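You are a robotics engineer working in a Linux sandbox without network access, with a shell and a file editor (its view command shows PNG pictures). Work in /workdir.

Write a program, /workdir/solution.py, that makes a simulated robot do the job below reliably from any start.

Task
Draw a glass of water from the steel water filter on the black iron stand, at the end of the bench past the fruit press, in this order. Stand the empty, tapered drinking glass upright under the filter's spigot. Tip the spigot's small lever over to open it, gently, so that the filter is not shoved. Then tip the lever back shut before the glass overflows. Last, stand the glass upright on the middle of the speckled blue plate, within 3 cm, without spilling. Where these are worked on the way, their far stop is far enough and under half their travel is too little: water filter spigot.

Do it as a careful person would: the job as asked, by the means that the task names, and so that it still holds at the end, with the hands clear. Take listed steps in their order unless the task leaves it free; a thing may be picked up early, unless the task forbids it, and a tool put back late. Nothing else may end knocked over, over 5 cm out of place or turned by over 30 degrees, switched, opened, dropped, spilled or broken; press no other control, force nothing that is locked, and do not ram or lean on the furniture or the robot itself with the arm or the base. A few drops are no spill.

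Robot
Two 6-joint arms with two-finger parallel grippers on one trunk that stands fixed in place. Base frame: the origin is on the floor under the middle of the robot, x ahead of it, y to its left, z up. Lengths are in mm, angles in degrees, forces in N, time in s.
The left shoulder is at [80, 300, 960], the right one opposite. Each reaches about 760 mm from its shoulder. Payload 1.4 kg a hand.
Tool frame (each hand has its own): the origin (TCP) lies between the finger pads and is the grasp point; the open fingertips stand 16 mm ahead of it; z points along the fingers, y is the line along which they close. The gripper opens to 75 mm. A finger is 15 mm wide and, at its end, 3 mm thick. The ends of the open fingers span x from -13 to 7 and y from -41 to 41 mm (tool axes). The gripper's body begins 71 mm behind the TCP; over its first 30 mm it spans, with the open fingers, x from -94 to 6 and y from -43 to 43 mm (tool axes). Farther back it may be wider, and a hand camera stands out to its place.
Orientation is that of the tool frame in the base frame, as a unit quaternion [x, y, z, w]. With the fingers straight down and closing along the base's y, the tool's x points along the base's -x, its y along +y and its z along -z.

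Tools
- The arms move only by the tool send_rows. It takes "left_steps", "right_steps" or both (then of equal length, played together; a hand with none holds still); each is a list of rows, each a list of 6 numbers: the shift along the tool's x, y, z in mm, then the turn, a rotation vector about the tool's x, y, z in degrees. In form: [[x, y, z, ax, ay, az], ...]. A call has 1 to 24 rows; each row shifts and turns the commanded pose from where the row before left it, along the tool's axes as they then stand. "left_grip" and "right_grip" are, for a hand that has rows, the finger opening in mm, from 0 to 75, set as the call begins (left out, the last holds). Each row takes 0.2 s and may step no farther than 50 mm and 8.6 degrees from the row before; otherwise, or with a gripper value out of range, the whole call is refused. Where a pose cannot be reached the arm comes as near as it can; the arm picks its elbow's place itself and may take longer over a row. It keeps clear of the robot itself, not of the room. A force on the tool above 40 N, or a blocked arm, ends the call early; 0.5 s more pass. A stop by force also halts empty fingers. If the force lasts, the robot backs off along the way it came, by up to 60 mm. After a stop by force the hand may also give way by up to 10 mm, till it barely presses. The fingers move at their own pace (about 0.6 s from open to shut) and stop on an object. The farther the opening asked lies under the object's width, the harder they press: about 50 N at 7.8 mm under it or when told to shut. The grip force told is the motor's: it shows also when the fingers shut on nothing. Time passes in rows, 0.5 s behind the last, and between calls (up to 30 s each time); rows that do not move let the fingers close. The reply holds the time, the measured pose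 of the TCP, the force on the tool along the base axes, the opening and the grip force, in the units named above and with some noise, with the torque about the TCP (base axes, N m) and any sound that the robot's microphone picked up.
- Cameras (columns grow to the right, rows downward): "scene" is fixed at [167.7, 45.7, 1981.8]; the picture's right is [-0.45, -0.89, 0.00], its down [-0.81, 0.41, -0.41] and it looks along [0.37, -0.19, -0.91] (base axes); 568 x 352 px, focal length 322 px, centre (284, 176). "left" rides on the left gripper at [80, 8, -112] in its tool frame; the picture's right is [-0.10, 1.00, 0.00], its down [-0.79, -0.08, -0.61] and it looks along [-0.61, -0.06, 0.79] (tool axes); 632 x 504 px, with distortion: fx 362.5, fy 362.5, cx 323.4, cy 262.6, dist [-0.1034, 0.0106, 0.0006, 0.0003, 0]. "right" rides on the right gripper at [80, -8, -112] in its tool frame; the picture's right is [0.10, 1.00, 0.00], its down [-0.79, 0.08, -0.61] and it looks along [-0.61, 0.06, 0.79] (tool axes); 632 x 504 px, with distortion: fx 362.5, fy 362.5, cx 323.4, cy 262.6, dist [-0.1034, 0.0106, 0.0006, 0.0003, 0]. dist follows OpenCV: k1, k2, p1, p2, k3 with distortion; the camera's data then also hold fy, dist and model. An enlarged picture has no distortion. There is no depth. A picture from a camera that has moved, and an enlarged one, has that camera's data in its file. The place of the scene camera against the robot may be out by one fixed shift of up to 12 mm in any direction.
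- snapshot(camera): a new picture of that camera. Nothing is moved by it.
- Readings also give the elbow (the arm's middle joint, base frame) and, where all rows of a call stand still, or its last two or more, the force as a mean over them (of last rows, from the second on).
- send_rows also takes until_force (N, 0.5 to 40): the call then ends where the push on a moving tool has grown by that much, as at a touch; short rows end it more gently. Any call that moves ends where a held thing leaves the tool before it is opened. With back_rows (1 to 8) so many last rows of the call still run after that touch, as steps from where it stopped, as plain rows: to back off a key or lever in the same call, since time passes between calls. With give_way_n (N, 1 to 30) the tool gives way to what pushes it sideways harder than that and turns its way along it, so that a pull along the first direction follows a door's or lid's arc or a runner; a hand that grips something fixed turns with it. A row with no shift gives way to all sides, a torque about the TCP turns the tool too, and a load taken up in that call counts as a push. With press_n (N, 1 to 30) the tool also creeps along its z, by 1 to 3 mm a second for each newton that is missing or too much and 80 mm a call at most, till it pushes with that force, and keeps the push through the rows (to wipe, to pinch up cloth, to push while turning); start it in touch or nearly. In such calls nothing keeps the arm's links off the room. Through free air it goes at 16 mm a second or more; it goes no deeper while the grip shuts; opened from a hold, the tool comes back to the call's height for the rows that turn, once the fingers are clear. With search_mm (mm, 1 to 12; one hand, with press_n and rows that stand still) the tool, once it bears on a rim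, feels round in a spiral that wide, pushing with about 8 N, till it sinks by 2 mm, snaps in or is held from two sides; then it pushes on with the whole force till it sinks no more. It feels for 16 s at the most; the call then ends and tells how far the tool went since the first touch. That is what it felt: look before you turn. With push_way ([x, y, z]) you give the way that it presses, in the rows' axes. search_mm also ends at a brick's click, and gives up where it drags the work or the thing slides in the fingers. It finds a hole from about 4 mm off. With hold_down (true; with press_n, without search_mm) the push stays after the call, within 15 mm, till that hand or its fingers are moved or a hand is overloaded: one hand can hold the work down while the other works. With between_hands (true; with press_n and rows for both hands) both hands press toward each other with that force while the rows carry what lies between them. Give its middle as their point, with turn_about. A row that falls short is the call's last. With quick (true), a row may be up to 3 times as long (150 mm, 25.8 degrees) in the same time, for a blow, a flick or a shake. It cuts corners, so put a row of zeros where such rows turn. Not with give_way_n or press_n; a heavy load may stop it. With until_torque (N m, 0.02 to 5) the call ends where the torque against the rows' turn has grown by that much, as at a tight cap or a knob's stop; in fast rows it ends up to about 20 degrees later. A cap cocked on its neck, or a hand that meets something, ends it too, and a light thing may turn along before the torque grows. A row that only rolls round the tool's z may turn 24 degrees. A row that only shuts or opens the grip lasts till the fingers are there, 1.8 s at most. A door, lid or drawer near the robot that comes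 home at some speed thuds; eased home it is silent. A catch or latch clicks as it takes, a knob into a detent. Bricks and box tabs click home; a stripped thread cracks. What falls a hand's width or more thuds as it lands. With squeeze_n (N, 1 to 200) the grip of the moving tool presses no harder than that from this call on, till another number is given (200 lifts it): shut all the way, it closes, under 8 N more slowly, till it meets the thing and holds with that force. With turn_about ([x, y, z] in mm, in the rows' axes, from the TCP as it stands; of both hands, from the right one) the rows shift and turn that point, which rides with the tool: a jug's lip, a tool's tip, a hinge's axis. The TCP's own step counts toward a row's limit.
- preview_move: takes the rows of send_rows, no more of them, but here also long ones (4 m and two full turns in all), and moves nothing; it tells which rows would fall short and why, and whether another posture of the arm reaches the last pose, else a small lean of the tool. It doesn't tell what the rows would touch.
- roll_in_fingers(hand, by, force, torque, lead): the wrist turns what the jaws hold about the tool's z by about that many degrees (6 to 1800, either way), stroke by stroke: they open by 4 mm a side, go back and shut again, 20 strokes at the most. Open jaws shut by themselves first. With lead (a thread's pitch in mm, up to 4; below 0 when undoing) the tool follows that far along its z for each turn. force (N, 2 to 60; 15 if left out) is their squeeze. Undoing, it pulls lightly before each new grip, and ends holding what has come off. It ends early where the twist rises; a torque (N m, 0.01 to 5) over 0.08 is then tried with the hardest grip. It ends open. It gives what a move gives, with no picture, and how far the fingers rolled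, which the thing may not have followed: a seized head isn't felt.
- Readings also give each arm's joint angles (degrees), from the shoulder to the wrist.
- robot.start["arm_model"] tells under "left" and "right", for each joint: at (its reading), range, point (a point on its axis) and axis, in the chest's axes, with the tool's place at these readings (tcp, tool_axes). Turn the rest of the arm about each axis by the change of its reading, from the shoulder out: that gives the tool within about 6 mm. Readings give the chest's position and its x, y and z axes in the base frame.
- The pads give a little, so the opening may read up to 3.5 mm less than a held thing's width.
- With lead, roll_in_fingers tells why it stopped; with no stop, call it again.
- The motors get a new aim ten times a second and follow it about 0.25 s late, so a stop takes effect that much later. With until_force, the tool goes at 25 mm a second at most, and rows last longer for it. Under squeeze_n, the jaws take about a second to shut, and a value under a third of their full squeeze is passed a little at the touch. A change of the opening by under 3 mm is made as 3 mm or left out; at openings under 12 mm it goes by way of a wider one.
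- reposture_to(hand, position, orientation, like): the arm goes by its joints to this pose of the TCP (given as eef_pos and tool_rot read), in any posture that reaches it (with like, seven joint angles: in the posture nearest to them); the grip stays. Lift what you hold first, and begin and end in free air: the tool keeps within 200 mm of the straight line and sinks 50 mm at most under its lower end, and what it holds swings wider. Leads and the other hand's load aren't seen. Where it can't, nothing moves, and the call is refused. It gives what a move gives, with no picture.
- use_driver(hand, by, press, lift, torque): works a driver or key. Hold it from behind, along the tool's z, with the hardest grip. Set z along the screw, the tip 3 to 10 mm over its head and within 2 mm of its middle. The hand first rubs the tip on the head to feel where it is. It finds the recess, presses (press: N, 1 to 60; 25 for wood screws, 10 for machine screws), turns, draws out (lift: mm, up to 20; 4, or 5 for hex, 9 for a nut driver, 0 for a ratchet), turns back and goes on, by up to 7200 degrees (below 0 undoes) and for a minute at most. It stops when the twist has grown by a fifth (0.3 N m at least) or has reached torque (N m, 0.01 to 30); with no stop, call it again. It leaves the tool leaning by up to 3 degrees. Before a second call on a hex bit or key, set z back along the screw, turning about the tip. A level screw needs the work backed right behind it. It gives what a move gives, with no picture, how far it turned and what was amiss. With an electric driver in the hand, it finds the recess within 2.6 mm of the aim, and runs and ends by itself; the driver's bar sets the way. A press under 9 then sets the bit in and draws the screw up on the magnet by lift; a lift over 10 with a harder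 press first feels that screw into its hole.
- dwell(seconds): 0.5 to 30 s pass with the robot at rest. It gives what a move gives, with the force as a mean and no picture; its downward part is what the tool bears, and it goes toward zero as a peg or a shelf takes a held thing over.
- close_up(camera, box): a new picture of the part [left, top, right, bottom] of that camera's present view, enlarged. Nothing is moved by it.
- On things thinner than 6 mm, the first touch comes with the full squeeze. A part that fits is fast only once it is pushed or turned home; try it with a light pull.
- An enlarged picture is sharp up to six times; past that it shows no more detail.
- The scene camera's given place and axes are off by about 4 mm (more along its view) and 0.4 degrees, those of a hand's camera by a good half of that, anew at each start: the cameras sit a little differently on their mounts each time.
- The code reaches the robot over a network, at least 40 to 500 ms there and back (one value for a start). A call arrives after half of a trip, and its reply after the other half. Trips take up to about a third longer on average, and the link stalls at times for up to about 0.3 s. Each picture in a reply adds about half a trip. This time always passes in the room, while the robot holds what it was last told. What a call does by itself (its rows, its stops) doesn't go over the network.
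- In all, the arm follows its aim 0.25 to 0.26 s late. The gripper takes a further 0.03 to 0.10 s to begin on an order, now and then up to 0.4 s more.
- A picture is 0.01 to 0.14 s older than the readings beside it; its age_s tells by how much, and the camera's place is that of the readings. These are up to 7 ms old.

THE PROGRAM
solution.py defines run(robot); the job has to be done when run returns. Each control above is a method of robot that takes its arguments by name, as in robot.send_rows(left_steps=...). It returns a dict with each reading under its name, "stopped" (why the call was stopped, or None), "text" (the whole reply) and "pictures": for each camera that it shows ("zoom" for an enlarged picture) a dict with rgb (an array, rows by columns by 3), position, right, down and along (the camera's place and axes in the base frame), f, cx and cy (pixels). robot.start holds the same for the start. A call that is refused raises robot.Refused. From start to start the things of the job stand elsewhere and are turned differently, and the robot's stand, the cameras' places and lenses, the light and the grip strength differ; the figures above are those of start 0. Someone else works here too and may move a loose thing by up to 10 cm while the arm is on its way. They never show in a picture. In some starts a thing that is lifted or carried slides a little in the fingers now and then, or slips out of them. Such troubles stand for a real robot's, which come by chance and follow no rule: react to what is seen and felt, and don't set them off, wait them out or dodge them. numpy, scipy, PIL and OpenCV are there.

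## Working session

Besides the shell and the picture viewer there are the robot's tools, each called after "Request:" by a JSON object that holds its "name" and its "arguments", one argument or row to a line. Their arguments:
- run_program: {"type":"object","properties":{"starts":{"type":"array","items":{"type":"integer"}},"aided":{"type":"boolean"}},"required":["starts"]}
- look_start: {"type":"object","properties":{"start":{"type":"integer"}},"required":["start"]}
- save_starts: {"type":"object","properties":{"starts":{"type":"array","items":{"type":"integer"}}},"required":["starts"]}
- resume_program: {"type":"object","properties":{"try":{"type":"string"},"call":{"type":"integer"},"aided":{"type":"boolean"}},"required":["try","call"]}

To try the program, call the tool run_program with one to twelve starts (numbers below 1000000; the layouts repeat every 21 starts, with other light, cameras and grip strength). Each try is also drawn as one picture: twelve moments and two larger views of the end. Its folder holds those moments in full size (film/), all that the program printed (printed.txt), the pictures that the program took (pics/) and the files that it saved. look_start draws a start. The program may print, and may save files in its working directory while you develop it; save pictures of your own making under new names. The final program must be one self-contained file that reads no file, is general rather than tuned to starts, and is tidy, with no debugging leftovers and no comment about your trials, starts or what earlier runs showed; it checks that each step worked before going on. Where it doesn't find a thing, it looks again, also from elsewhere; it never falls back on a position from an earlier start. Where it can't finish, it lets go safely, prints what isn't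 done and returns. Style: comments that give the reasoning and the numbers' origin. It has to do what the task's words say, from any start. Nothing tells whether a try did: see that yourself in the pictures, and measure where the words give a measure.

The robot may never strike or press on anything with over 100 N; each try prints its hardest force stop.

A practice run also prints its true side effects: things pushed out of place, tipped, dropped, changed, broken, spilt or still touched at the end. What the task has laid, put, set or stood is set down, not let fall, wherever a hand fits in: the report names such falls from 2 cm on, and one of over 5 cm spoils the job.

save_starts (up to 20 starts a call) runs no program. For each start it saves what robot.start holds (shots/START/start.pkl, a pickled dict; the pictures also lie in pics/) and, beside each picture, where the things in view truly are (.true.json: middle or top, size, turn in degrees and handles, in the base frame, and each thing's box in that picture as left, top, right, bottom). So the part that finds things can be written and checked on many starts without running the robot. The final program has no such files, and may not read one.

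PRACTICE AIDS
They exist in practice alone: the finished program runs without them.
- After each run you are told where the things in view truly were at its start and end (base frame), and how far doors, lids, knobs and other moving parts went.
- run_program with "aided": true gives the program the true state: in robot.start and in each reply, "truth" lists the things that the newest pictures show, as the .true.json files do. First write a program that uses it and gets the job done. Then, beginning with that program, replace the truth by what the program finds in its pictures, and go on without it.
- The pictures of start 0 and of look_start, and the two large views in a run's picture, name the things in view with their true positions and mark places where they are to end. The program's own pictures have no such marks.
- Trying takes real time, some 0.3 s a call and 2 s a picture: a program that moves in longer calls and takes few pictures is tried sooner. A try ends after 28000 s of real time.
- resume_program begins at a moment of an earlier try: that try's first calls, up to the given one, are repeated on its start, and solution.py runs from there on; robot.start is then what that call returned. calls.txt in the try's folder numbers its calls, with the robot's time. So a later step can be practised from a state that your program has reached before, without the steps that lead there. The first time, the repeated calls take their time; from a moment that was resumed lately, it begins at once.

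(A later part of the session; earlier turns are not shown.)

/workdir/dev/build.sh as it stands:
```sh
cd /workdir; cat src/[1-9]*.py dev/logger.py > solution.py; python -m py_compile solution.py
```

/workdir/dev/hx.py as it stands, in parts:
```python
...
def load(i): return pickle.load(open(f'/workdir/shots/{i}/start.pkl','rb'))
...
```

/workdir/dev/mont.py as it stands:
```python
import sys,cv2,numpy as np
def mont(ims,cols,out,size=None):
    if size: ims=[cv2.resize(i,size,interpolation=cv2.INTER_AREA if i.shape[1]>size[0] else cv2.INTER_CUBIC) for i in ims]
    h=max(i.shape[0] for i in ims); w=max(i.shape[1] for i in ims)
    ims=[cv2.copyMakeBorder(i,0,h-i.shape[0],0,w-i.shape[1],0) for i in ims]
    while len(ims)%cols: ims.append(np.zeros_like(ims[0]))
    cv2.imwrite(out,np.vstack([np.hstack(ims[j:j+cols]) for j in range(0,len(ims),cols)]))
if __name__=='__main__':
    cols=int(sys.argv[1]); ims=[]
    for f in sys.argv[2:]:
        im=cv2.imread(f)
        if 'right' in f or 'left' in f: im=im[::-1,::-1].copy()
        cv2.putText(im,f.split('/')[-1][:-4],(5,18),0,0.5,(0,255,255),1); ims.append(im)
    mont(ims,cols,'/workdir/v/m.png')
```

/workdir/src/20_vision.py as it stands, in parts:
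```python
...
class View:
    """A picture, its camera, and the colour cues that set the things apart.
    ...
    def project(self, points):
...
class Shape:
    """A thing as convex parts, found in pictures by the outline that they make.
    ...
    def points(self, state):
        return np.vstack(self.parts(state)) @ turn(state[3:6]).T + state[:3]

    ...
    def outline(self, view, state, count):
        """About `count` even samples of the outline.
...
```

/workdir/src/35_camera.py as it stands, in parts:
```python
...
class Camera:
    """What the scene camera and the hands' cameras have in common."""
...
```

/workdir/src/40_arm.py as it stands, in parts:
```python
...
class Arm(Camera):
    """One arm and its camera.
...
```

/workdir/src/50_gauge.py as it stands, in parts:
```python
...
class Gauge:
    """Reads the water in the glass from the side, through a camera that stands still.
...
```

```bash
cd /workdir && for s in 0 2 6 7 17; do echo == $s; cat runs/019_start$s/printed.txt; done; ls runs/019_start4/pics | head -12; ls runs/019_start4/pics | wc -l; grep -n "close_up\|snapshot" runs/019_start4/calls.txt | head -5; python - <<'E'
import pickle,numpy as np
L=pickle.load(open('/workdir/runs/019_start4/leads.pkl','rb'))
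np.set_printoptions(precision=2,suppress=True,linewidth=200)
for l in L:
    if l['name']=='right': print(l['i'],'F' if l['free'] else ' ',l['angles'].round(0),'err',l['goal']-l['angles'],'sag',l['sag'])
E
```

```text
== 0
The glass holds about 213 ml.
== 2
Trouble: stopped in row 1 (right hand): the force on the tool passed its limit at 120 N (the readings are from after the stop); the commanded pose is now the measured one
== 6
The glass holds about 213 ml.
== 7
The glass holds about 219 ml.
== 17
The glass holds about 216 ml.
000_left.json
000_left.png
000_right.json
000_right.png
000_scene.json
000_scene.png
001_scene.json
001_scene.png
002_zoom.json
002_zoom.png
003_scene.json
003_scene.png
142
1:1 0.2 s snapshot
2:2 0.7 s close_up
3:3 1.5 s snapshot
4:4 2.2 s close_up
5:5 2.9 s snapshot
6 F [ -1. -23. 102.  66.  89.  -0.] err [ 0.16 -0.15  0.29 -0.21  0.26  0.09] sag [ 0.16 -0.15  0.29 -0.21  0.26  0.09]
7 F [-13.  18.  72.  25.  91.   0.] err [-0.26 -0.19  0.53 -0.25 -0.5  -0.13] sag [-0.1  -0.34  0.82 -0.46 -0.24 -0.04]
11 F [40. 34. 46. 61. 89. -0.] err [ 0.08  0.58 -1.21  0.72  0.6   0.28] sag [-0.01  0.25 -0.4   0.25  0.36  0.23]
17 F [16. 15. 74. 53. 91.  0.] err [-0.19 -0.69  0.36 -0.19 -0.68 -0.19] sag [-0.2  -0.45 -0.03  0.06 -0.32  0.05]
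20 F [ 16.   5. 122. -13.  90.   0.] err [ 0.23  0.28  0.04  0.2   0.27 -0.23] sag [ 0.03 -0.17  0.01  0.26 -0.05 -0.19]
22 F [ 16.  12. 116. -13.  90.   0.] err [-0.05  0.16 -0.2  -0.11  0.24  0.02] sag [-0.02 -0.01 -0.19  0.16  0.19 -0.16]
24 F [ 17.  18. 108. -11.  91.   0.] err [-0.01  0.12  0.02 -0.11 -0.32 -0.06] sag [-0.03  0.11 -0.17  0.05 -0.13 -0.22]
26   [ 17.  18. 108. -11.  90.   1.] err [ 0.02  0.02  0.07 -0.08  0.18  0.04] sag [-0.03  0.11 -0.17  0.05 -0.13 -0.22]
28 F [ 17.  17. 108.  -9.  91.   1.] err [-0.12 -1.22 -0.21 -0.86 -0.32  0.14] sag [-0.15 -1.11 -0.38 -0.81 -0.44 -0.08]
29 F [ 16.  16. 107.  -9.  90.   1.] err [ 0.21 -0.37 -0.1  -1.21  0.56  0.22] sag [ 0.06 -1.49 -0.48 -2.02  0.12  0.14]
30 F [ 17.  16. 107.  -9.  90.   1.] err [-0.16  0.11  0.14 -1.11 -0.28 -0.06] sag [-0.1  -1.38 -0.33 -3.13 -0.16  0.08]
32 F [ 18.  11. 114. -12.  91.   2.] err [-0.04  0.09 -0.26  0.62  0.05  0.11] sag [-0.14 -1.29 -0.6  -2.51 -0.11  0.19]
34 F [  2.   7. 116.  -8.  90.   1.] err [ 0.08  0.3  -0.41  0.35  0.38 -0.06] sag [-0.06 -0.99 -1.01 -2.16  0.27  0.13]
36 F [-14.  11. 114. -10.  90.  -0.] err [ 0.07  0.41 -0.01 -0.05 -0.23  0.1 ] sag [ 0.   -0.58 -1.01 -2.21  0.04  0.23]
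38 F [-14.  40.  70.   4.  90.   0.] err [-0.12 -0.13  0.23 -0.12  0.08  0.22] sag [-0.12 -0.71 -0.78 -2.34  0.12  0.45]
40 F [-14.  41.  72.   2.  90.   0.] err [ 0.15 -0.08  0.35 -0.16 -0.09 -0.1 ] sag [ 0.03 -0.79 -0.43 -2.49  0.03  0.35]
42   [-14.  41.  74.  -0.  90.   0.] err [-0.08  0.17  0.09  0.04 -0.2  -0.12] sag [ 0.03 -0.79 -0.43 -2.49  0.03  0.35]
43   [-14.  41.  74.  -3.  90.   1.] err [-0.11  0.19 -0.24  2.48 -0.32 -0.23] sag [ 0.03 -0.79 -0.43 -2.49  0.03  0.35]
44 F [-14.  25.  97. -10.  90.   0.] err [-0.09  0.26  0.61  2.14 -0.15 -0.1 ] sag [-0.06 -0.53  0.18 -0.35 -0.12  0.25]
51 F [-23.  12. 103. -24.  66.   0.] err [ 0.14  0.25 -0.29  0.31  0.06 -0.28] sag [ 0.08 -0.28 -0.12 -0.04 -0.06 -0.03]
52 F [-21.  22. 101. -46.  68.   5.] err [-0.15  0.49  0.11 -0.36 -0.11  0.28] sag [-0.07  0.22 -0.01 -0.39 -0.17  0.26]
53 F [-21.  22. 101. -47.  68.   5.] err [ 0.13 -0.09  0.13  0.5   0.04  0.04] sag [ 0.06  0.13  0.12  0.1  -0.13  0.3 ]
55 F [-20.  32. 100. -67.  72.   8.] err [-0.06  0.03 -0.1  -0.48  0.61 -0.01] sag [-0.    0.15  0.02 -0.38  0.48  0.28]
56 F [-20.  32. 100. -67.  73.   8.] err [-0.07 -0.18  0.04  0.28 -0.59 -0.22] sag [-0.08 -0.03  0.06 -0.09 -0.11  0.06]
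58 F [-18.  37.  92. -64.  73.   8.] err [-0.07  0.28 -0.22 -0.02  0.03  0.12] sag [-0.14  0.25 -0.15 -0.12 -0.09  0.18]
59   [-18.  37.  92. -64.  73.   8.] err [ 0.04 -0.2   0.21  0.1   0.02 -0.05] sag [-0.14  0.25 -0.15 -0.12 -0.09  0.18]
61   [-18.  37.  92. -64.  73.   8.] err [ 0.11 -0.19  0.26  0.11  0.08 -0.1 ] sag [-0.14  0.25 -0.15 -0.12 -0.09  0.18]
62 F [-22.  24. 113. -72.  70.   9.] err [-0.04 -0.61  0.2  -0.32 -0.41  0.14] sag [-0.19 -0.35  0.05 -0.43 -0.49  0.32]
65 F [-14.  15.  75.  24.  89.   0.] err [ 0.17 -0.11 -0.17  0.78  0.54 -0.46] sag [-0.02 -0.46 -0.13  0.34  0.05 -0.13]
68 F [-14.  43.  30.  69.  90.   0.] err [ 0.01  0.53  0.25 -0.24 -0.4  -0.03] sag [-0.01  0.07  0.13  0.1  -0.35 -0.16]
75 F [-14.  47.  25.  71.  90.  -0.] err [-0.02 -1.57  1.31 -0.84  0.07  0.07] sag [-0.03 -1.5   1.43 -0.74 -0.28 -0.09]
78 F [-23.  11. 103. -24.  66.  -1.] err [-0.15  1.03 -1.1   0.13 -0.11  0.6 ] sag [-0.18 -0.47  0.33 -0.61 -0.39  0.51]
79 F [-21.  22. 101. -46.  68.   5.] err [ 0.03  0.6  -0.16 -0.08  0.27  0.03] sag [-0.15  0.12  0.17 -0.69 -0.12  0.54]
80 F [-21.  22. 101. -47.  68.   5.] err [ 0.04 -0.03 -0.17  0.55  0.24 -0.3 ] sag [-0.12  0.09  0.   -0.13  0.12  0.24]
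82 F [-20.  32. 100. -67.  72.   8.] err [ 0.2   0.11 -0.27 -0.29  0.46  0.01] sag [ 0.08  0.2  -0.27 -0.42  0.58  0.25]
84 F [-18.  37.  92. -64.  74.   8.] err [-0.19 -0.02  0.24  0.41 -0.53 -0.23] sag [-0.11  0.18 -0.04 -0.01  0.04  0.02]
85 F [-18.  37.  92. -64.  73.   8.] err [ 0.14 -0.15  0.3  -0.02  0.19 -0.15] sag [ 0.03  0.03  0.26 -0.03  0.23 -0.13]
86   [-18.  37.  92. -64.  74.   7.] err [-0.08 -0.01 -0.16 -0.02 -0.64  0.4 ] sag [ 0.03  0.03  0.26 -0.03  0.23 -0.13]
89   [-17.  36.  58.   6.  73.  -3.] err [-0.08  0.09 -0.85  1.06 -0.3  -0.3 ] sag [ 0.03  0.03  0.26 -0.03  0.23 -0.13]
90   [-17.  36.  58.   7.  73.  -3.] err [-0.01  0.06 -0.51  0.59 -0.31 -0.33] sag [ 0.03  0.03  0.26 -0.03  0.23 -0.13]
91   [-17.  36.  58.   7.  73.  -3.] err [ 0.03  0.05 -0.49  0.58 -0.27 -0.32] sag [ 0.03  0.03  0.26 -0.03  0.23 -0.13]
94   [-18.  37.  92. -63.  73.   8.] err [ 0.07  0.27  0.07 -1.06 -0.12  0.04] sag [ 0.03  0.03  0.26 -0.03  0.23 -0.13]
95   [-18.  37.  92. -64.  73.   8.] err [ 0.07 -0.08  0.01 -0.1  -0.1  -0.06] sag [ 0.03  0.03  0.26 -0.03  0.23 -0.13]
96 F [-20.  25. 101. -51.  71.   5.] err [-0.12 -0.47 -0.35  0.02 -0.38  0.3 ] sag [-0.08 -0.44 -0.08 -0.02 -0.15  0.17]
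97 F [-20.  25. 100. -51.  70.   6.] err [ 0.1  -0.15  0.07 -0.65  0.35 -0.11] sag [ 0.02 -0.59 -0.01 -0.66  0.2   0.06]
98 F [-20.  25. 100. -52.  71.   5.] err [-0.11  0.05  0.15  0.41 -0.15 -0.05] sag [-0.09 -0.54  0.14 -0.25  0.05  0.02]
99 F [-20.  25. 100. -51.  71.   5.] err [ 0.12  0.05  0.23 -0.33  0.03  0.03] sag [ 0.02 -0.49  0.37 -0.58  0.08  0.05]
104 F [-23.  10. 104. -25.  68.   0.] err [-0.11  0.03 -0.21  0.85 -0.03 -0.1 ] sag [-0.09 -0.47  0.16  0.27  0.05 -0.05]
105 F [-14.  22.  98.  -5.  90.  -0.] err [ 0.04  0.38 -0.04 -0.28  0.01  0.39] sag [-0.05 -0.09  0.12 -0.02  0.05  0.34]
109 F [-14.  26.  96.  -7.  90.  -0.] err [-0.15  0.12  0.17 -0.77 -0.14  0.13] sag [-0.2   0.03  0.29 -0.79 -0.09  0.47]
111 F [-14.  33.  85.  -4.  90.   0.] err [ 0.14 -0.03  0.13  0.32  0.01 -0.33] sag [-0.06 -0.    0.42 -0.46 -0.09  0.14]
113 F [-14.  40.  74.   1.  90.  -0.] err [ 0.    0.1  -0.1   0.07  0.18 -0.07] sag [-0.05  0.09  0.32 -0.4   0.1   0.06]
115   [-14.  40.  74.   2.  89.   0.] err [ 0.03 -0.08  0.2  -0.21  0.01  0.02] sag [-0.05  0.09  0.32 -0.4   0.1   0.06]
117 F [-14.  40.  71.   7.  89.   0.] err [ 0.07 -0.7  -0.66 -1.5   0.09 -0.07] sag [ 0.01 -0.6  -0.34 -1.89  0.19 -0.  ]
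118 F [-14.  40.  71.   8.  90.   0.] err [-0.21 -0.58 -0.37 -2.1  -0.56  0.09] sag [-0.2  -1.18 -0.71 -4.   -0.37  0.08]
119 F [-14.  40.  70.   7.  89.   0.] err [ 0.12 -0.62 -0.01 -1.28  0.32  0.03] sag [-0.08 -1.81 -0.72 -5.28 -0.05  0.12]
120 F [-14.  40.  71.   6.  89.   0.] err [-0.07 -0.41 -0.28  0.1   0.13 -0.14] sag [-0.15 -2.21 -1.   -5.17  0.08 -0.02]
121 F [-14.  40.  70.   6.  90.   0.] err [ 0.03 -0.48  0.02 -0.02 -0.45 -0.08] sag [-0.13 -2.7  -0.98 -5.19 -0.37 -0.1 ]
123 F [-14.   9. 114.  -7.  90.   0.] err [-0.    0.45  0.47 -0.61  0.25  0.36] sag [-0.13 -2.24 -0.51 -5.8  -0.12  0.27]
124 F [-14.   9. 115.  -9.  90.   1.] err [ 0.1   0.46 -0.6   0.83  0.21 -0.09] sag [-0.03 -1.79 -1.11 -4.97  0.09  0.18]
126 F [  5.   9. 114.  -7.  91.   1.] err [ 0.05  0.37 -0.13 -0.12 -0.19 -0.4 ] sag [ 0.02 -1.41 -1.24 -5.09 -0.1  -0.22]
128 F [ 21.  20. 100.  -5.  90.  -0.] err [ 0.06 -0.13 -0.02  0.03  0.23  0.14] sag [ 0.08 -1.54 -1.26 -5.06  0.13 -0.08]
130 F [21. 20. 98. -2. 89.  0.] err [-0.06 -0.9  -0.2   0.45 -0.13  0.21] sag [ 0.02 -2.44 -1.46 -4.61 -0.    0.13]
131 F [21. 19. 98. -1. 89.  0.] err [ 0.03  0.1   0.26 -0.4   0.04  0.12] sag [ 0.05 -2.33 -1.2  -5.01  0.04  0.25]
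135 F [32. 26. 87.  2. 90.  1.] err [-0.03  0.75 -0.28  0.14  0.07 -0.21] sag [ 0.03 -1.58 -1.48 -4.87  0.11  0.04]
137 F [41. 39. 67. 10. 90.  0.] err [-0.04  0.23 -0.62  0.73  0.18 -0.07] sag [-0.02 -1.35 -2.1  -4.14  0.29 -0.03]
140 F [42. 47. 55. 14. 91.  1.] err [ 0.14 -0.36  0.87 -0.86  0.07  0.12] sag [ 0.12 -1.7  -1.24 -5.    0.36  0.09]
143 F [42. 55. 45. 15. 91.  1.] err [-0.05  0.11 -0.68  0.97 -0.05 -0.2 ] sag [ 0.07 -1.59 -1.91 -4.03  0.31 -0.11]
145   [42. 55. 47. 12. 91.  1.] err [-0.09 -0.36  1.58  0.32 -0.08  0.09] sag [ 0.07 -1.59 -1.91 -4.03  0.31 -0.11]
146   [42. 55. 48. 10. 91.  1.] err [-0.1  -0.14  1.55  1.02 -0.19  0.05] sag [ 0.07 -1.59 -1.91 -4.03  0.31 -0.11]
147   [42. 55. 49.  8. 91.  1.] err [-0.13 -0.13  1.63  1.79 -0.16  0.13] sag [ 0.07 -1.59 -1.91 -4.03  0.31 -0.11]
148   [42. 55. 49.  7. 91.  1.] err [-0.04 -0.18  1.69  3.36  0.1   0.19] sag [ 0.07 -1.59 -1.91 -4.03  0.31 -0.11]
149 F [42. 35. 75. -2. 91.  1.] err [-0.03  0.76  2.23  3.72  0.01  0.23] sag [ 0.04 -0.84  0.32 -0.31  0.32  0.12]
150 F [42. 25. 87.  3. 92.  1.] err [ 0.06  0.32 -0.3   0.1  -0.02 -0.05] sag [ 0.1  -0.52  0.01 -0.21  0.3   0.07]
```

```bash
cd /workdir && cat > dev/logger.py <<'E'
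import pickle, traceback, resource
np.set_printoptions(precision=1,suppress=True,linewidth=200)
class Logged:
    def __init__(s,r): s._r=r; s.start=r.start; s.Refused=r.Refused; s.n=0; s.last=r.start; s.f=open('fits.txt','w',buffering=1); s.p=open('stream.pkl','wb'); s.put('start',r.start)
    def put(s,*a): pickle.dump(a,s.p); s.p.flush()
    def say(s,t): s.f.write(t+'\n')
    def __getattr__(s,n):
        f=getattr(s._r,n)
        def g(**k):
            o=f(**k); s.n+=1; s.last=dict({a:b for a,b in o.items() if a!='pictures'},call=n,args=k); s.put('call',s.n,s.last)
            if 'time' in o:
                ex=[x[:170] for x in o['text'].split('\n') if not x.startswith(('left_','right_','time','chest','right joints','left joints'))]
                side='left' if 'left_steps' in k else 'right'
                tr=''
                t=true(o,'drinking glass')
                if t: tr+=f" g {t['centre'][0]:.0f} {t['centre'][1]:.0f} {t['foot_top_z'][0]:.0f} {t['tilt']}"
                t=true(o,'water filter spigot')
                if t and (t['now']>0.5 or 'lever' in str(stack()) or 'tip' in stack()): tr+=f" lever {t['now']} {t['pivot'][0]:.0f} {t['pivot'][1]:.0f}"
                s.say(f"[{s.n}] {o['time']} {'>'.join(stack()[-3:])} {side[0]} {np.round(o[side+'_eef_pos']).astype(int)} w {o[side+'_grip_width']}{tr} {ex or ''}")
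            return o
        return g
def stack():
    return [f.name for f in traceback.extract_stack() if f.name not in ('g','stack','follow','trace','move','run','do','persist','<module>','_run_code','_run_module_as_main','run_path','_run_module_code')]
def true(l,name):
    t=[t for t in l.get('truth',[]) if t['name']==name]
    return t[0] if t else None
_run=run; _measure=Shape.measure; _look=Camera.look
def _keep(v):
    return dict({k:x for k,x in v.__dict__.items() if k!='cues'},rgb=cv2.imencode('.png',v.rgb.astype('uint8'),[cv2.IMWRITE_PNG_COMPRESSION,0])[1],clear=np.packbits(v.clear>0.5))
def look(self,*a,**k):
    v=_look(self,*a,**k); _R.put('view',_R.n,self.name,_keep(v)); return v
Camera.look=look
def measure(shape,view,guess,slack,spread,*a,**k):
    st,q=_measure(shape,view,guess,slack,spread,*a,**k); l=_R.last; n=type(shape).__name__; tr=''
    t=true(l,{'Glass':'drinking glass','Plate':'dinner plate','Spigot':'water filter spigot'}.get(n,''))
    if t:
        p=np.array(t['pivot']) if n=='Spigot' else np.r_[t['centre'][:2],t['foot_top_z'][0]]
        tr=f"err {np.round(st[:3]-p).astype(int)}"
    _R.say(f"  [{_R.n}] {l['args'].get('camera')} {n} {np.round(st[:3]).astype(int)} {st[3:]} q {q:.2f} {tr}")
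    _R.put('fit',_R.n,n,st,q,np.array(guess),slack,np.array(spread),np.packbits(view.clear>0.5))
    return st,q
Shape.measure=measure
_read=Gauge.read
def read(self):
    v=_read(self); _R.say(f"  [{_R.n}] gauge {v:.0f}"); return v
Gauge.read=read
_follow=Arm.follow
def follow(self,path,free=True,grip=None,**o):
    try: _follow(self,path,free,grip,**o)
    finally:
        _R.put('lead',dict(i=_R.n,name=self.name,free=free,goal=np.array(path[-1]),angles=self.angles.copy(),sag=self.sag.copy(),drag=self.drag.copy(),bias=self.bias.copy(),aim=self.aim,place=self.place,axes=self.axes,opening=self.opening))
Arm.follow=follow
_print=print
def print(*a): _R.say('PRINT '+' '.join(map(str,a))); _print(*a)
def run(robot):
    global _R
    _R=Logged(robot)
    try: _run(_R)
    finally: _R.say(f"peak {resource.getrusage(resource.RUSAGE_SELF).ru_maxrss/1024:.0f} MB cpu {time.process_time():.0f} s")
E
cat > dev/hx.py <<'E'
import glob,pickle,json,sys
exec(''.join(open(f).read() for f in sorted(glob.glob('/workdir/src/[1-6]*.py'))))
from mont import mont
np.set_printoptions(precision=1,suppress=True,linewidth=200)
def load(i): return pickle.load(open(f'/workdir/shots/{i}/start.pkl','rb'))
def truth(i): return {t['name']:t for t in json.load(open(f'/workdir/shots/{i}/pics/000_scene.true.json'))['things']}
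class Fake:
    def __init__(s,start): s.start=start
def true(l,name):
    t=[t for t in l.get('truth',[]) if t['name']==name]
    return t[0] if t else None
def stream(run):
    out={'call':{},'view':{},'fit':[],'lead':[]}
    with open(f'/workdir/runs/{run}/stream.pkl','rb') as f:
        while True:
            try: a=pickle.load(f)
            except Exception: break
            if a[0]=='start': out['start']=a[1]
            elif a[0]=='call': out['call'][a[1]]=a[2]
            elif a[0]=='view': out['view'][a[1]]=a[2:]
            elif a[0]=='fit': out['fit'].append(a[1:])
            else: out['lead'].append(a[1])
    return out
def view(S,i,clear=None):
    n,d=S['view'][i]; v=View.__new__(View); v.__dict__.update(d); v.rgb=cv2.imdecode(d['rgb'],1).astype('float32'); h,w=v.rgb.shape[:2]
    v.clear=np.unpackbits(d['clear'] if clear is None else clear)[:h*w].reshape(h,w).astype('float32'); v.cues={}; v.i=i; v.cam=n; return v
def drawn(v,g,st,im=None,col=(0,255,0),n=100):
    im=v.rgb[:,:,::-1].astype('uint8').copy() if im is None else im
    w,n=g.outline(v,st,n)
    for u,d in zip(v.project(w@g.points(st)),n):
        cv2.line(im,tuple(np.round(u).astype(int).tolist()),tuple(np.round(u+5*d).astype(int).tolist()),col,1)
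    return im
E
cat > dev/fits.py <<'E'
from hx import *
run=sys.argv[1]; cols=int(sys.argv[2]); sel=[int(a) for a in sys.argv[3:]]
S=stream(run); ims=[]
for i in sel or S['view']:
    v=view(S,i)
    im=np.clip(v.rgb[:,:,::-1]*1.2,0,255).astype('uint8'); im[v.clear<0.5,2]=np.minimum(im[v.clear<0.5,2],225)+30; tx=str(v.i)
    for j,n,st,q,*_ in S['fit']:
        if j==i and st is not None: drawn(v,globals()[n](),st,im); tx+=f' {n} {q:.2f}'
    if v.cam!='scene': im=im[::-1,::-1].copy()
    cv2.putText(im,tx,(5,22),0,0.7,(0,255,255),2); ims.append(cv2.resize(im,(474,378),interpolation=cv2.INTER_AREA))
mont(ims,cols,'/workdir/v/m.png')
E
sh dev/build.sh; rm -f runs/0*/views.pkl.bak; du -sh runs
```

```text
947M	runs
```

Request:
{"name": "run_program", "arguments": {
  "starts": [2,17],
  "aided": true
}}

```text
start 2: the program ran to its end; ended at 202 s after 115 calls; force stops 0; side effects: none; picture: runs/020_start2/film.png
truly, at the start (base frame, mm): drinking glass middle [532.0, -91.0, 968.0], turned 146.0 degrees; spot under the filter spigot top [685.0, -450.0, 910.0], turned -90.0 degrees; dinner plate middle [493.0, 119.0, 921.0], turned -87.0 degrees; coffee bean jar middle [500.0, 350.0, 960.0], turned 90.0 degrees; mug middle [471.0, 540.0, 954.0], turned 180.0 degrees; mug middle [610.0, 469.0, 954.0], turned 90.0 degrees; fifth bench cabinet drawer middle [644.0, -230.0, 755.0], slid to 0.0 (shut 0.0, open 410.0); fourth bench cabinet top drawer middle [644.0, 510.0, 755.0], slid to 0.0 (shut 0.0, open 410.0); dent corn jar middle [500.0, 680.0, 960.0], turned 90.0 degrees; coffee mill crank middle [675.0, 150.0, 1073.0], turned to 0.0 degrees (shut 0.0, open 360.0)
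truly, at the end (base frame, mm): drinking glass middle [494.0, 117.0, 973.0], turned 161.0 degrees; spot under the filter spigot top [685.0, -450.0, 910.0], turned -90.0 degrees; dinner plate middle [493.0, 119.0, 921.0], turned -87.0 degrees; coffee bean jar middle [500.0, 350.0, 960.0], turned 90.0 degrees; coffee mill crank middle [675.0, 150.0, 1073.0], turned to 0.0 degrees (shut 0.0, open 360.0); mug middle [471.0, 540.0, 954.0], turned 180.0 degrees; mug middle [610.0, 469.0, 954.0], turned 90.0 degrees; grain mill crank middle [687.0, 480.0, 1091.0], turned to 0.0 degrees (shut 0.0, open 360.0); fifth bench cabinet drawer middle [644.0, -230.0, 755.0], slid to 0.0 (shut 0.0, open 410.0); dent corn jar middle [500.0, 680.0, 960.0], turned 90.0 degrees
truly, parts that move: fifth bench cabinet drawer slides from 0 (shut) to 410 (open) mm: 0 at the start, 0 to 0 on the way, 0 at the end; fourth bench cabinet top drawer slides from 0 (shut) to 410 (open) mm: 0 at the start, 0 to 0 on the way, 0 at the end; coffee mill crank turns from 0 (shut) to 360 (open) degrees: 0 at the start, 0 to 0 on the way, 0 at the end; water filter spigot turns from 0 (shut) to 50 (open) degrees: -0 at the start, -0 to -0 on the way, 0 at the end; fruit press lever turns from 0 (shut) to 75 (open) degrees: 0 at the start, 0 to 0 on the way, 0 at the end; grain mill crank turns from 0 (shut) to 360 (open) degrees: 0 at the start, 0 to 0 on the way, 0 at the end
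The glass holds about 229 ml.
The glass stands 3 mm from the plate's middle.

start 17: the program ran to its end; ended at 155 s after 119 calls; force stops 0; side effects: none; picture: runs/020_start17/film.png
truly, at the start (base frame, mm): drinking glass middle [345.0, -260.0, 968.0], turned -56.0 degrees; spot under the filter spigot top [585.0, -450.0, 910.0], turned -90.0 degrees; dinner plate middle [516.0, 56.0, 921.0], turned -119.0 degrees; coffee bean jar middle [400.0, 390.0, 960.0], turned 90.0 degrees; mug middle [510.0, 509.0, 954.0], turned 90.0 degrees; mug middle [371.0, 580.0, 954.0], turned 180.0 degrees; coffee mill crank middle [575.0, 150.0, 1073.0], turned to 0.0 degrees (shut 0.0, open 360.0); grain mill crank middle [587.0, 480.0, 1091.0], turned to 0.0 degrees (shut 0.0, open 360.0); fourth bench cabinet top drawer middle [544.0, 510.0, 755.0], slid to 0.0 (shut 0.0, open 410.0)
truly, at the end (base frame, mm): drinking glass middle [519.0, 60.0, 973.0], turned 26.0 degrees; spot under the filter spigot top [585.0, -450.0, 910.0], turned -90.0 degrees; dinner plate middle [516.0, 56.0, 921.0], turned -119.0 degrees; coffee bean jar middle [400.0, 390.0, 960.0], turned 90.0 degrees; coffee mill crank middle [575.0, 150.0, 1073.0], turned to 0.0 degrees (shut 0.0, open 360.0); mug middle [510.0, 509.0, 954.0], turned 90.0 degrees; mug middle [371.0, 580.0, 954.0], turned 180.0 degrees; grain mill crank middle [587.0, 480.0, 1091.0], turned to 0.0 degrees (shut 0.0, open 360.0); fifth bench cabinet drawer middle [544.0, -230.0, 755.0], slid to 0.0 (shut 0.0, open 410.0); fruit press lever middle [701.0, -120.0, 1276.0], turned to 0.0 degrees (shut 0.0, open 75.0)
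truly, parts that move: coffee mill crank turns from 0 (shut) to 360 (open) degrees: 0 at the start, 0 to 0 on the way, 0 at the end; grain mill crank turns from 0 (shut) to 360 (open) degrees: 0 at the start, 0 to 0 on the way, 0 at the end; fourth bench cabinet top drawer slides from 0 (shut) to 410 (open) mm: 0 at the start, 0 to 0 on the way, 0 at the end; water filter spigot turns from 0 (shut) to 50 (open) degrees: -0 at the start, -0 to 50 on the way, 0 at the end; fruit press lever turns from 0 (shut) to 75 (open) degrees: 0 at the start, 0 to 0 on the way, 0 at the end; fifth bench cabinet drawer slides from 0 (shut) to 410 (open) mm: 0 at the start, 0 to 0 on the way, 0 at the end
The glass holds about 216 ml.
The glass stands 2 mm from the plate's middle.
```

```bash
cd /workdir && cut -c1-150 runs/020_start2/fits.txt; tail -1 runs/020_start17/fits.txt; ls runs/019_start2/pics | tr '\n' ' '
```

```text
  [2] scene Plate [484 120 903] [-0.3 -0.2  0. ] q 1.00 err [-9  1 -7]
  [4] scene Spigot [ 697 -453 1097] [ -0.3  -0.    0.4 -26.5] q 0.98 err [ 2 -3 -9]
[6] 8.2 find_spigot>lift_hand>rise r [ 306 -302 1084] w 75.0 g 532 -91 910 0 
[7] 12.0 fill_glass>find_spigot>swing r [ 586 -425 1121] w 75.0 g 532 -91 910 0 
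  [8] right Spigot [ 700 -462 1126] [  4.7  -4.2  -2.9 -19.2] q 0.96 err [  5 -12  20]
  [9] right Spigot [ 687 -469 1110] [ -0.3  -0.2  -3.  -21.6] q 0.96 err [ -8 -19   4]
[10] 18.7 find_glass>overlook>swing r [ 436 -121 1068] w 75.0 g 532 -91 910 0 
  [12] right Glass [ 524 -108  914] [-0.5 -0.2  0. ] q 0.93 err [ -8 -17   4]
[13] 23.4 stand_under_spigot>pick>reach r [ 468 -122  995] w 75.0 g 532 -91 910 0 
  [14] right Glass [ 524 -100  913] [ 1.9 -0.   0. ] q 0.93 err [-8 -9  3]
[15] 26.8 stand_under_spigot>pick>reach r [ 495 -105  988] w 75.0 g 532 -91 910 0 
  [16] right Glass [ 523 -103  910] [0.1 0.  0. ] q 0.86 err [ -9 -12   0]
[17] 29.8 stand_under_spigot>pick>reach r [522 -90 991] w 75.0 g 532 -91 910 0 
  [18] right Glass [ 523 -100  910] [ 0.1 -0.4  0. ] q 0.93 err [-9 -9  0]
[19] 32.4 stand_under_spigot>pick>grip r [522 -89 991] w 67.1 g 532 -91 910 0 
  [20] right Glass [ 521 -102  909] [ 0.1  0.4 -0. ] q 0.90 err [-11 -11  -1]
[21] 35.5 stand_under_spigot>carry>reach r [519 -90 993] w 67.1 g 528 -93 909 3 
[22] 37.2 stand_under_spigot>carry>reach r [ 520  -90 1005] w 67.1 g 529 -93 921 1 
[23] 38.5 stand_under_spigot>carry>reach r [ 522  -88 1012] w 67.1 g 532 -91 929 1 
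  [24] right Glass [ 522 -101  930] [-0.1 -0.7  0. ] q 0.96 err [-10 -10   1]
[25] 43.7 stand_under_spigot>carry>reach r [ 538 -256 1010] w 67.1 g 545 -255 929 0 
  [26] right Glass [ 532 -268  928] [-0.2  0.7  0. ] q 0.96 err [-13 -13  -1]
[27] 48.9 stand_under_spigot>carry>reach r [ 554 -423 1016] w 67.1 g 562 -421 935 1 
[28] 50.2 stand_under_spigot>carry>reach r [ 555 -424 1012] w 67.1 g 562 -422 931 1 
  [29] right Glass [ 545 -434  929] [ 0.1  1.2 -0. ] q 0.88 err [-17 -12  -1]
[30] 56.1 stand_under_spigot>carry>reach r [ 687 -455 1009] w 65.9 g 694 -456 927 1 
  [31] right Glass [ 678 -468  927] [-1.6  0.4 -0. ] q 0.99 err [-16 -12   0]
[32] 58.9 set_down>carry>reach r [ 685 -459 1000] w 65.9 g 692 -458 918 1 
  [33] right Glass [ 676 -470  918] [-0.3  0.2  0. ] q 0.90 err [-16 -11   0]
[34] 61.8 fill_glass>stand_under_spigot>set_down r [ 686 -456  992] w 65.9 g 693 -458 910 2 
[35] 63.2 set_down>let_go>grip r [ 690 -457 1000] w 75.0 g 694 -457 910 0 
[36] 66.1 stand_under_spigot>set_down>let_go r [ 624 -443 1018] w 75.0 g 694 -457 910 0 
[37] 69.5 draw_water>post_watcher>rise l [ 306  301 1103] w 75.0 g 694 -457 910 0 
[38] 74.0 draw_water>post_watcher>swing l [ 404   20 1101] w 75.0 g 694 -457 910 0 
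[39] 75.5 fill_glass>draw_water>post_watcher l [ 405   23 1046] w 75.0 g 694 -457 910 0 
  [40] left Glass [ 728 -503  944] [ 1.2 -4.1  0. ] q 0.81 err [ 34 -46  34]
  [41] left Glass [ 708 -503  929] [-0.2  0.5  0. ] q 0.73 err [ 14 -46  19]
  [42] right Glass [ 675 -473  907] [-0.7  1.1  0. ] q 0.98 err [-19 -16  -3]
[43] 82.1 fill_glass>draw_water r [ 587 -452 1144] w 34.0 g 694 -457 910 0 
[44] 84.4 draw_water>sight_lever>reach r [ 622 -453 1145] w 34.0 g 694 -457 910 0 
[45] 85.8 draw_water>sight_lever>reach r [ 625 -454 1142] w 34.0 g 694 -457 910 0 
  [46] right Spigot [ 688 -460 1109] [  1.7  -0.1  -2.8 -24.2] q 0.94 err [ -7 -10   3]
[47] 88.9 draw_water>sight_lever>reach r [ 647 -447 1138] w 34.0 g 694 -457 910 0 lever -0.0 695 -450 
  [48] right Spigot [ 688 -458 1111] [  0.7   0.3  -2.6 -28.3] q 1.00 err [-7 -8  5]
[49] 93.0 fill_glass>draw_water>reach r [ 676 -447 1139] w 34.0 g 694 -457 910 0 
[50] 94.4 draw_water>pinch>grip r [ 677 -446 1139] w 10.8 g 694 -457 910 0 
  [51] left Glass [ 711 -502  930] [ 0. -0.  0.] q 0.78 err [ 17 -45  20]
[53] 98.8 fill_glass>draw_water>tip r [ 695 -450 1139] w 11.0 g 694 -457 910 0 
[54] 100.1 draw_water>tip>grip r [ 695 -449 1140] w 25.8 g 694 -457 910 0 ['heard: click']
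[55] 101.5 draw_water>pinch>grip r [ 695 -449 1140] w 11.6 g 694 -457 910 0 
  [56] gauge 89
[57] 103.5 draw_water>let_run>pause r [ 695 -449 1140] w 11.6 g 694 -457 910 0 
  [58] gauge 144
[59] 105.7 draw_water>let_run>pause r [ 695 -449 1140] w 11.6 g 694 -457 910 0 
[60] 108.2 fill_glass>draw_water>tip r [ 675 -447 1140] w 11.6 g 694 -457 910 0 
[61] 109.6 draw_water>tip>grip r [ 675 -447 1140] w 25.6 g 694 -457 910 0 ['heard: click']
[62] 111.3 fill_glass>draw_water>shut_spigot r [ 642 -446 1138] w 33.6 g 694 -457 910 0 
[63] 112.7 shut_spigot>sight_lever>reach r [ 639 -446 1142] w 33.6 g 694 -457 910 0 
  [64] right Spigot [ 687 -463 1112] [ -0.5  -0.2  -2.7 -26. ] q 0.91 err [ -8 -13   6]
  [65] gauge 229
PRINT The glass holds about 229 ml.
[66] 116.1 draw_water>dismiss_watcher>rise l [ 405   22 1107] w 75.0 g 694 -457 910 0 
[67] 120.5 draw_water>dismiss_watcher>swing l [ 312  307 1106] w 75.0 g 694 -457 910 0 
[68] 122.4 fill_glass>draw_water r [ 587 -449 1152] w 75.0 g 694 -457 910 0 
[69] 125.4 fill_glass>draw_water r [ 605 -439  999] w 75.0 g 694 -457 910 0 
  [71] scene Plate [484 120 903] [-0.2 -0.2  0. ] q 1.00 err [-9  1 -7]
  [72] right Glass [ 680 -470  911] [-1.9  0.   0. ] q 0.98 err [-14 -13   1]
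[73] 129.7 stand_on_plate>pick>reach r [ 627 -444  989] w 75.0 g 694 -457 910 0 
  [74] right Glass [ 680 -462  909] [-0.  -0.2  0. ] q 0.91 err [-14  -5  -1]
[75] 132.7 stand_on_plate>pick>reach r [ 657 -448  990] w 75.0 g 694 -457 910 0 
  [76] right Glass [ 680 -462  909] [-0.2 -0.3  0. ] q 0.86 err [-14  -5  -1]
[77] 135.7 stand_on_plate>pick>reach r [ 687 -457  990] w 75.0 g 694 -457 910 0 
  [78] right Glass [ 679 -460  908] [0.3 0.  0. ] q 0.83 err [-15  -3  -2]
[79] 138.1 stand_on_plate>pick>grip r [ 688 -456  991] w 67.1 g 694 -457 910 0 
  [80] right Glass [ 680 -462  909] [-0.7  0.2 -0. ] q 0.77 err [-14  -5  -1]
[81] 141.4 stand_on_plate>carry>reach r [ 682 -456  992] w 66.9 g 689 -456 910 0 
[82] 143.6 stand_on_plate>carry>reach r [ 682 -456  993] w 66.9 g 689 -456 910 0 
[83] 145.5 stand_on_plate>carry>reach r [ 684 -454  997] w 66.9 g 691 -456 912 1 
[84] 147.2 stand_on_plate>carry>reach r [ 686 -459 1003] w 66.9 g 694 -458 916 2 
[85] 148.8 stand_on_plate>carry>reach r [ 690 -456 1010] w 66.9 g 697 -457 923 3 
  [86] right Glass [ 687 -461  927] [-0.8 -2.7  0. ] q 0.80 err [-11  -4   4]
[87] 154.7 stand_on_plate>carry>reach r [ 553 -424 1019] w 66.9 g 561 -423 935 2 
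[88] 156.0 stand_on_plate>carry>reach r [ 551 -425 1013] w 66.9 g 558 -423 931 1 
  [89] right Glass [ 545 -430  932] [ 0.3 -0.7  0. ] q 0.74 err [-13  -7   1]
[90] 160.7 stand_on_plate>carry>reach r [ 535 -277 1010] w 66.9 g 543 -279 928 1 
  [91] right Glass [ 528 -285  930] [-0.4 -0.7 -0. ] q 0.77 err [-15  -6   2]
[92] 165.6 stand_on_plate>carry>reach r [ 516 -129 1011] w 66.9 g 525 -131 927 1 
  [93] right Glass [ 514 -136  926] [-0.7  3.   0. ] q 0.72 err [-11  -5  -1]
[94] 168.6 stand_on_plate>carry>reach r [ 513 -129 1027] w 66.9 g 523 -131 942 2 
  [95] right Glass [ 516 -136  943] [-0.6  0.4  0. ] q 0.74 err [-7 -5  1]
  [97] scene Plate [484 120 903] [-0.2 -0.2  0. ] q 1.00 err [-9  1 -7]
[98] 174.3 stand_on_plate>carry>reach r [ 469  -28 1032] w 66.9 g 480 -30 945 3 
  [99] right Glass [485 -23 943] [ 1.5 -0.5  0. ] q 0.60 err [ 4  7 -2]
[100] 178.9 stand_on_plate>carry>reach r [ 428   76 1031] w 65.2 g 442 75 942 2 
  [101] right Glass [434  70 947] [-1.6  0.8 -0. ] q 0.60 err [-8 -5  5]
  [102] right Plate [484 113 911] [0.9 0.4 0. ] q 0.93 err [-9 -6  1]
[103] 183.2 stand_on_plate>carry>reach r [ 456   94 1028] w 65.2 g 468 96 938 3 
  [104] right Glass [461  88 961] [-0.4  0.7  0. ] q 0.60 err [-7 -8 23]
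  [105] right Plate [484 112 912] [0.9 0.6 0. ] q 0.70 err [-9 -7  2]
[106] 187.9 set_down>carry>reach r [ 471  112 1005] w 65.2 g 485 111 915 3 
  [107] right Glass [477 105 939] [-2.5  0.7  0. ] q 0.54 err [-8 -6 24]
[108] 190.8 stand_on_plate>set_down r [ 476  113 1005] w 65.2 g 489 114 914 4 
[109] 192.2 stand_on_plate>set_down r [ 477  114 1005] w 65.2 g 490 115 913 4 
[110] 193.6 stand_on_plate>set_down r [ 478  115 1005] w 65.2 g 491 116 913 5 
[111] 194.9 set_down>let_go>grip r [ 483  119 1019] w 75.0 g 494 117 915 0 
[112] 197.8 stand_on_plate>set_down>let_go r [ 443   76 1064] w 75.0 g 494 117 915 0 
[113] 200.2 stand_on_plate r [ 403   42 1037] w 75.0 g 494 117 915 0 
  [114] right Glass [484 109 918] [0.7 0.7 0. ] q 0.81 err [-10  -8   3]
  [115] right Plate [486 109 909] [0.2 0.1 0. ] q 0.82 err [ -7 -10  -1]
PRINT The glass stands 3 mm from the plate's middle.
peak 136 MB cpu 22 s
peak 139 MB cpu 23 s
000_left.json 000_left.png 000_right.json 000_right.png 000_scene.json 000_scene.png 001_scene.json 001_scene.png 002_zoom.json 002_zoom.png 003_scene.json 003_scene.png 004_zoom.json 004_zoom.png 005_scene.json 005_scene.png 009_zoom.json 009_zoom.png 010_zoom.json 010_zoom.png 013_right.json 013_right.png 014_zoom.json 014_zoom.png 016_zoom.json 016_zoom.png 020_zoom.json 020_zoom.png 024_zoom.json 024_zoom.png 026_zoom.json 026_zoom.png 031_zoom.json 031_zoom.png 039_zoom.json 039_zoom.png 047_zoom.json 047_zoom.png 055_zoom.json 055_zoom.png 062_zoom.json 062_zoom.png 074_zoom.json 074_zoom.png 075_zoom.json 075_zoom.png 078_right.json 078_right.png 079_zoom.json 079_zoom.png 080_zoom.json 080_zoom.png 081_zoom.json 081_zoom.png 082_zoom.json 082_zoom.png 083_scene.json 083_scene.png 085_right.json 085_right.png 086_zoom.json 086_zoom.png 087_zoom.json 087_zoom.png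 089_zoom.json 089_zoom.png 090_zoom.json 090_zoom.png 091_scene.json 091_scene.png 093_right.json 093_right.png 094_zoom.json 094_zoom.png 095_zoom.json 095_zoom.png 096_zoom.json 096_zoom.png 098_zoom.json 098_zoom.png 100_right.json 100_right.png 101_zoom.json 101_zoom.png 103_zoom.json 103_zoom.png 104_zoom.json 104_zoom.png 105_zoom.json 105_zoom.png 106_scene.json 106_scene.png 108_right.json 108_right.png 
```

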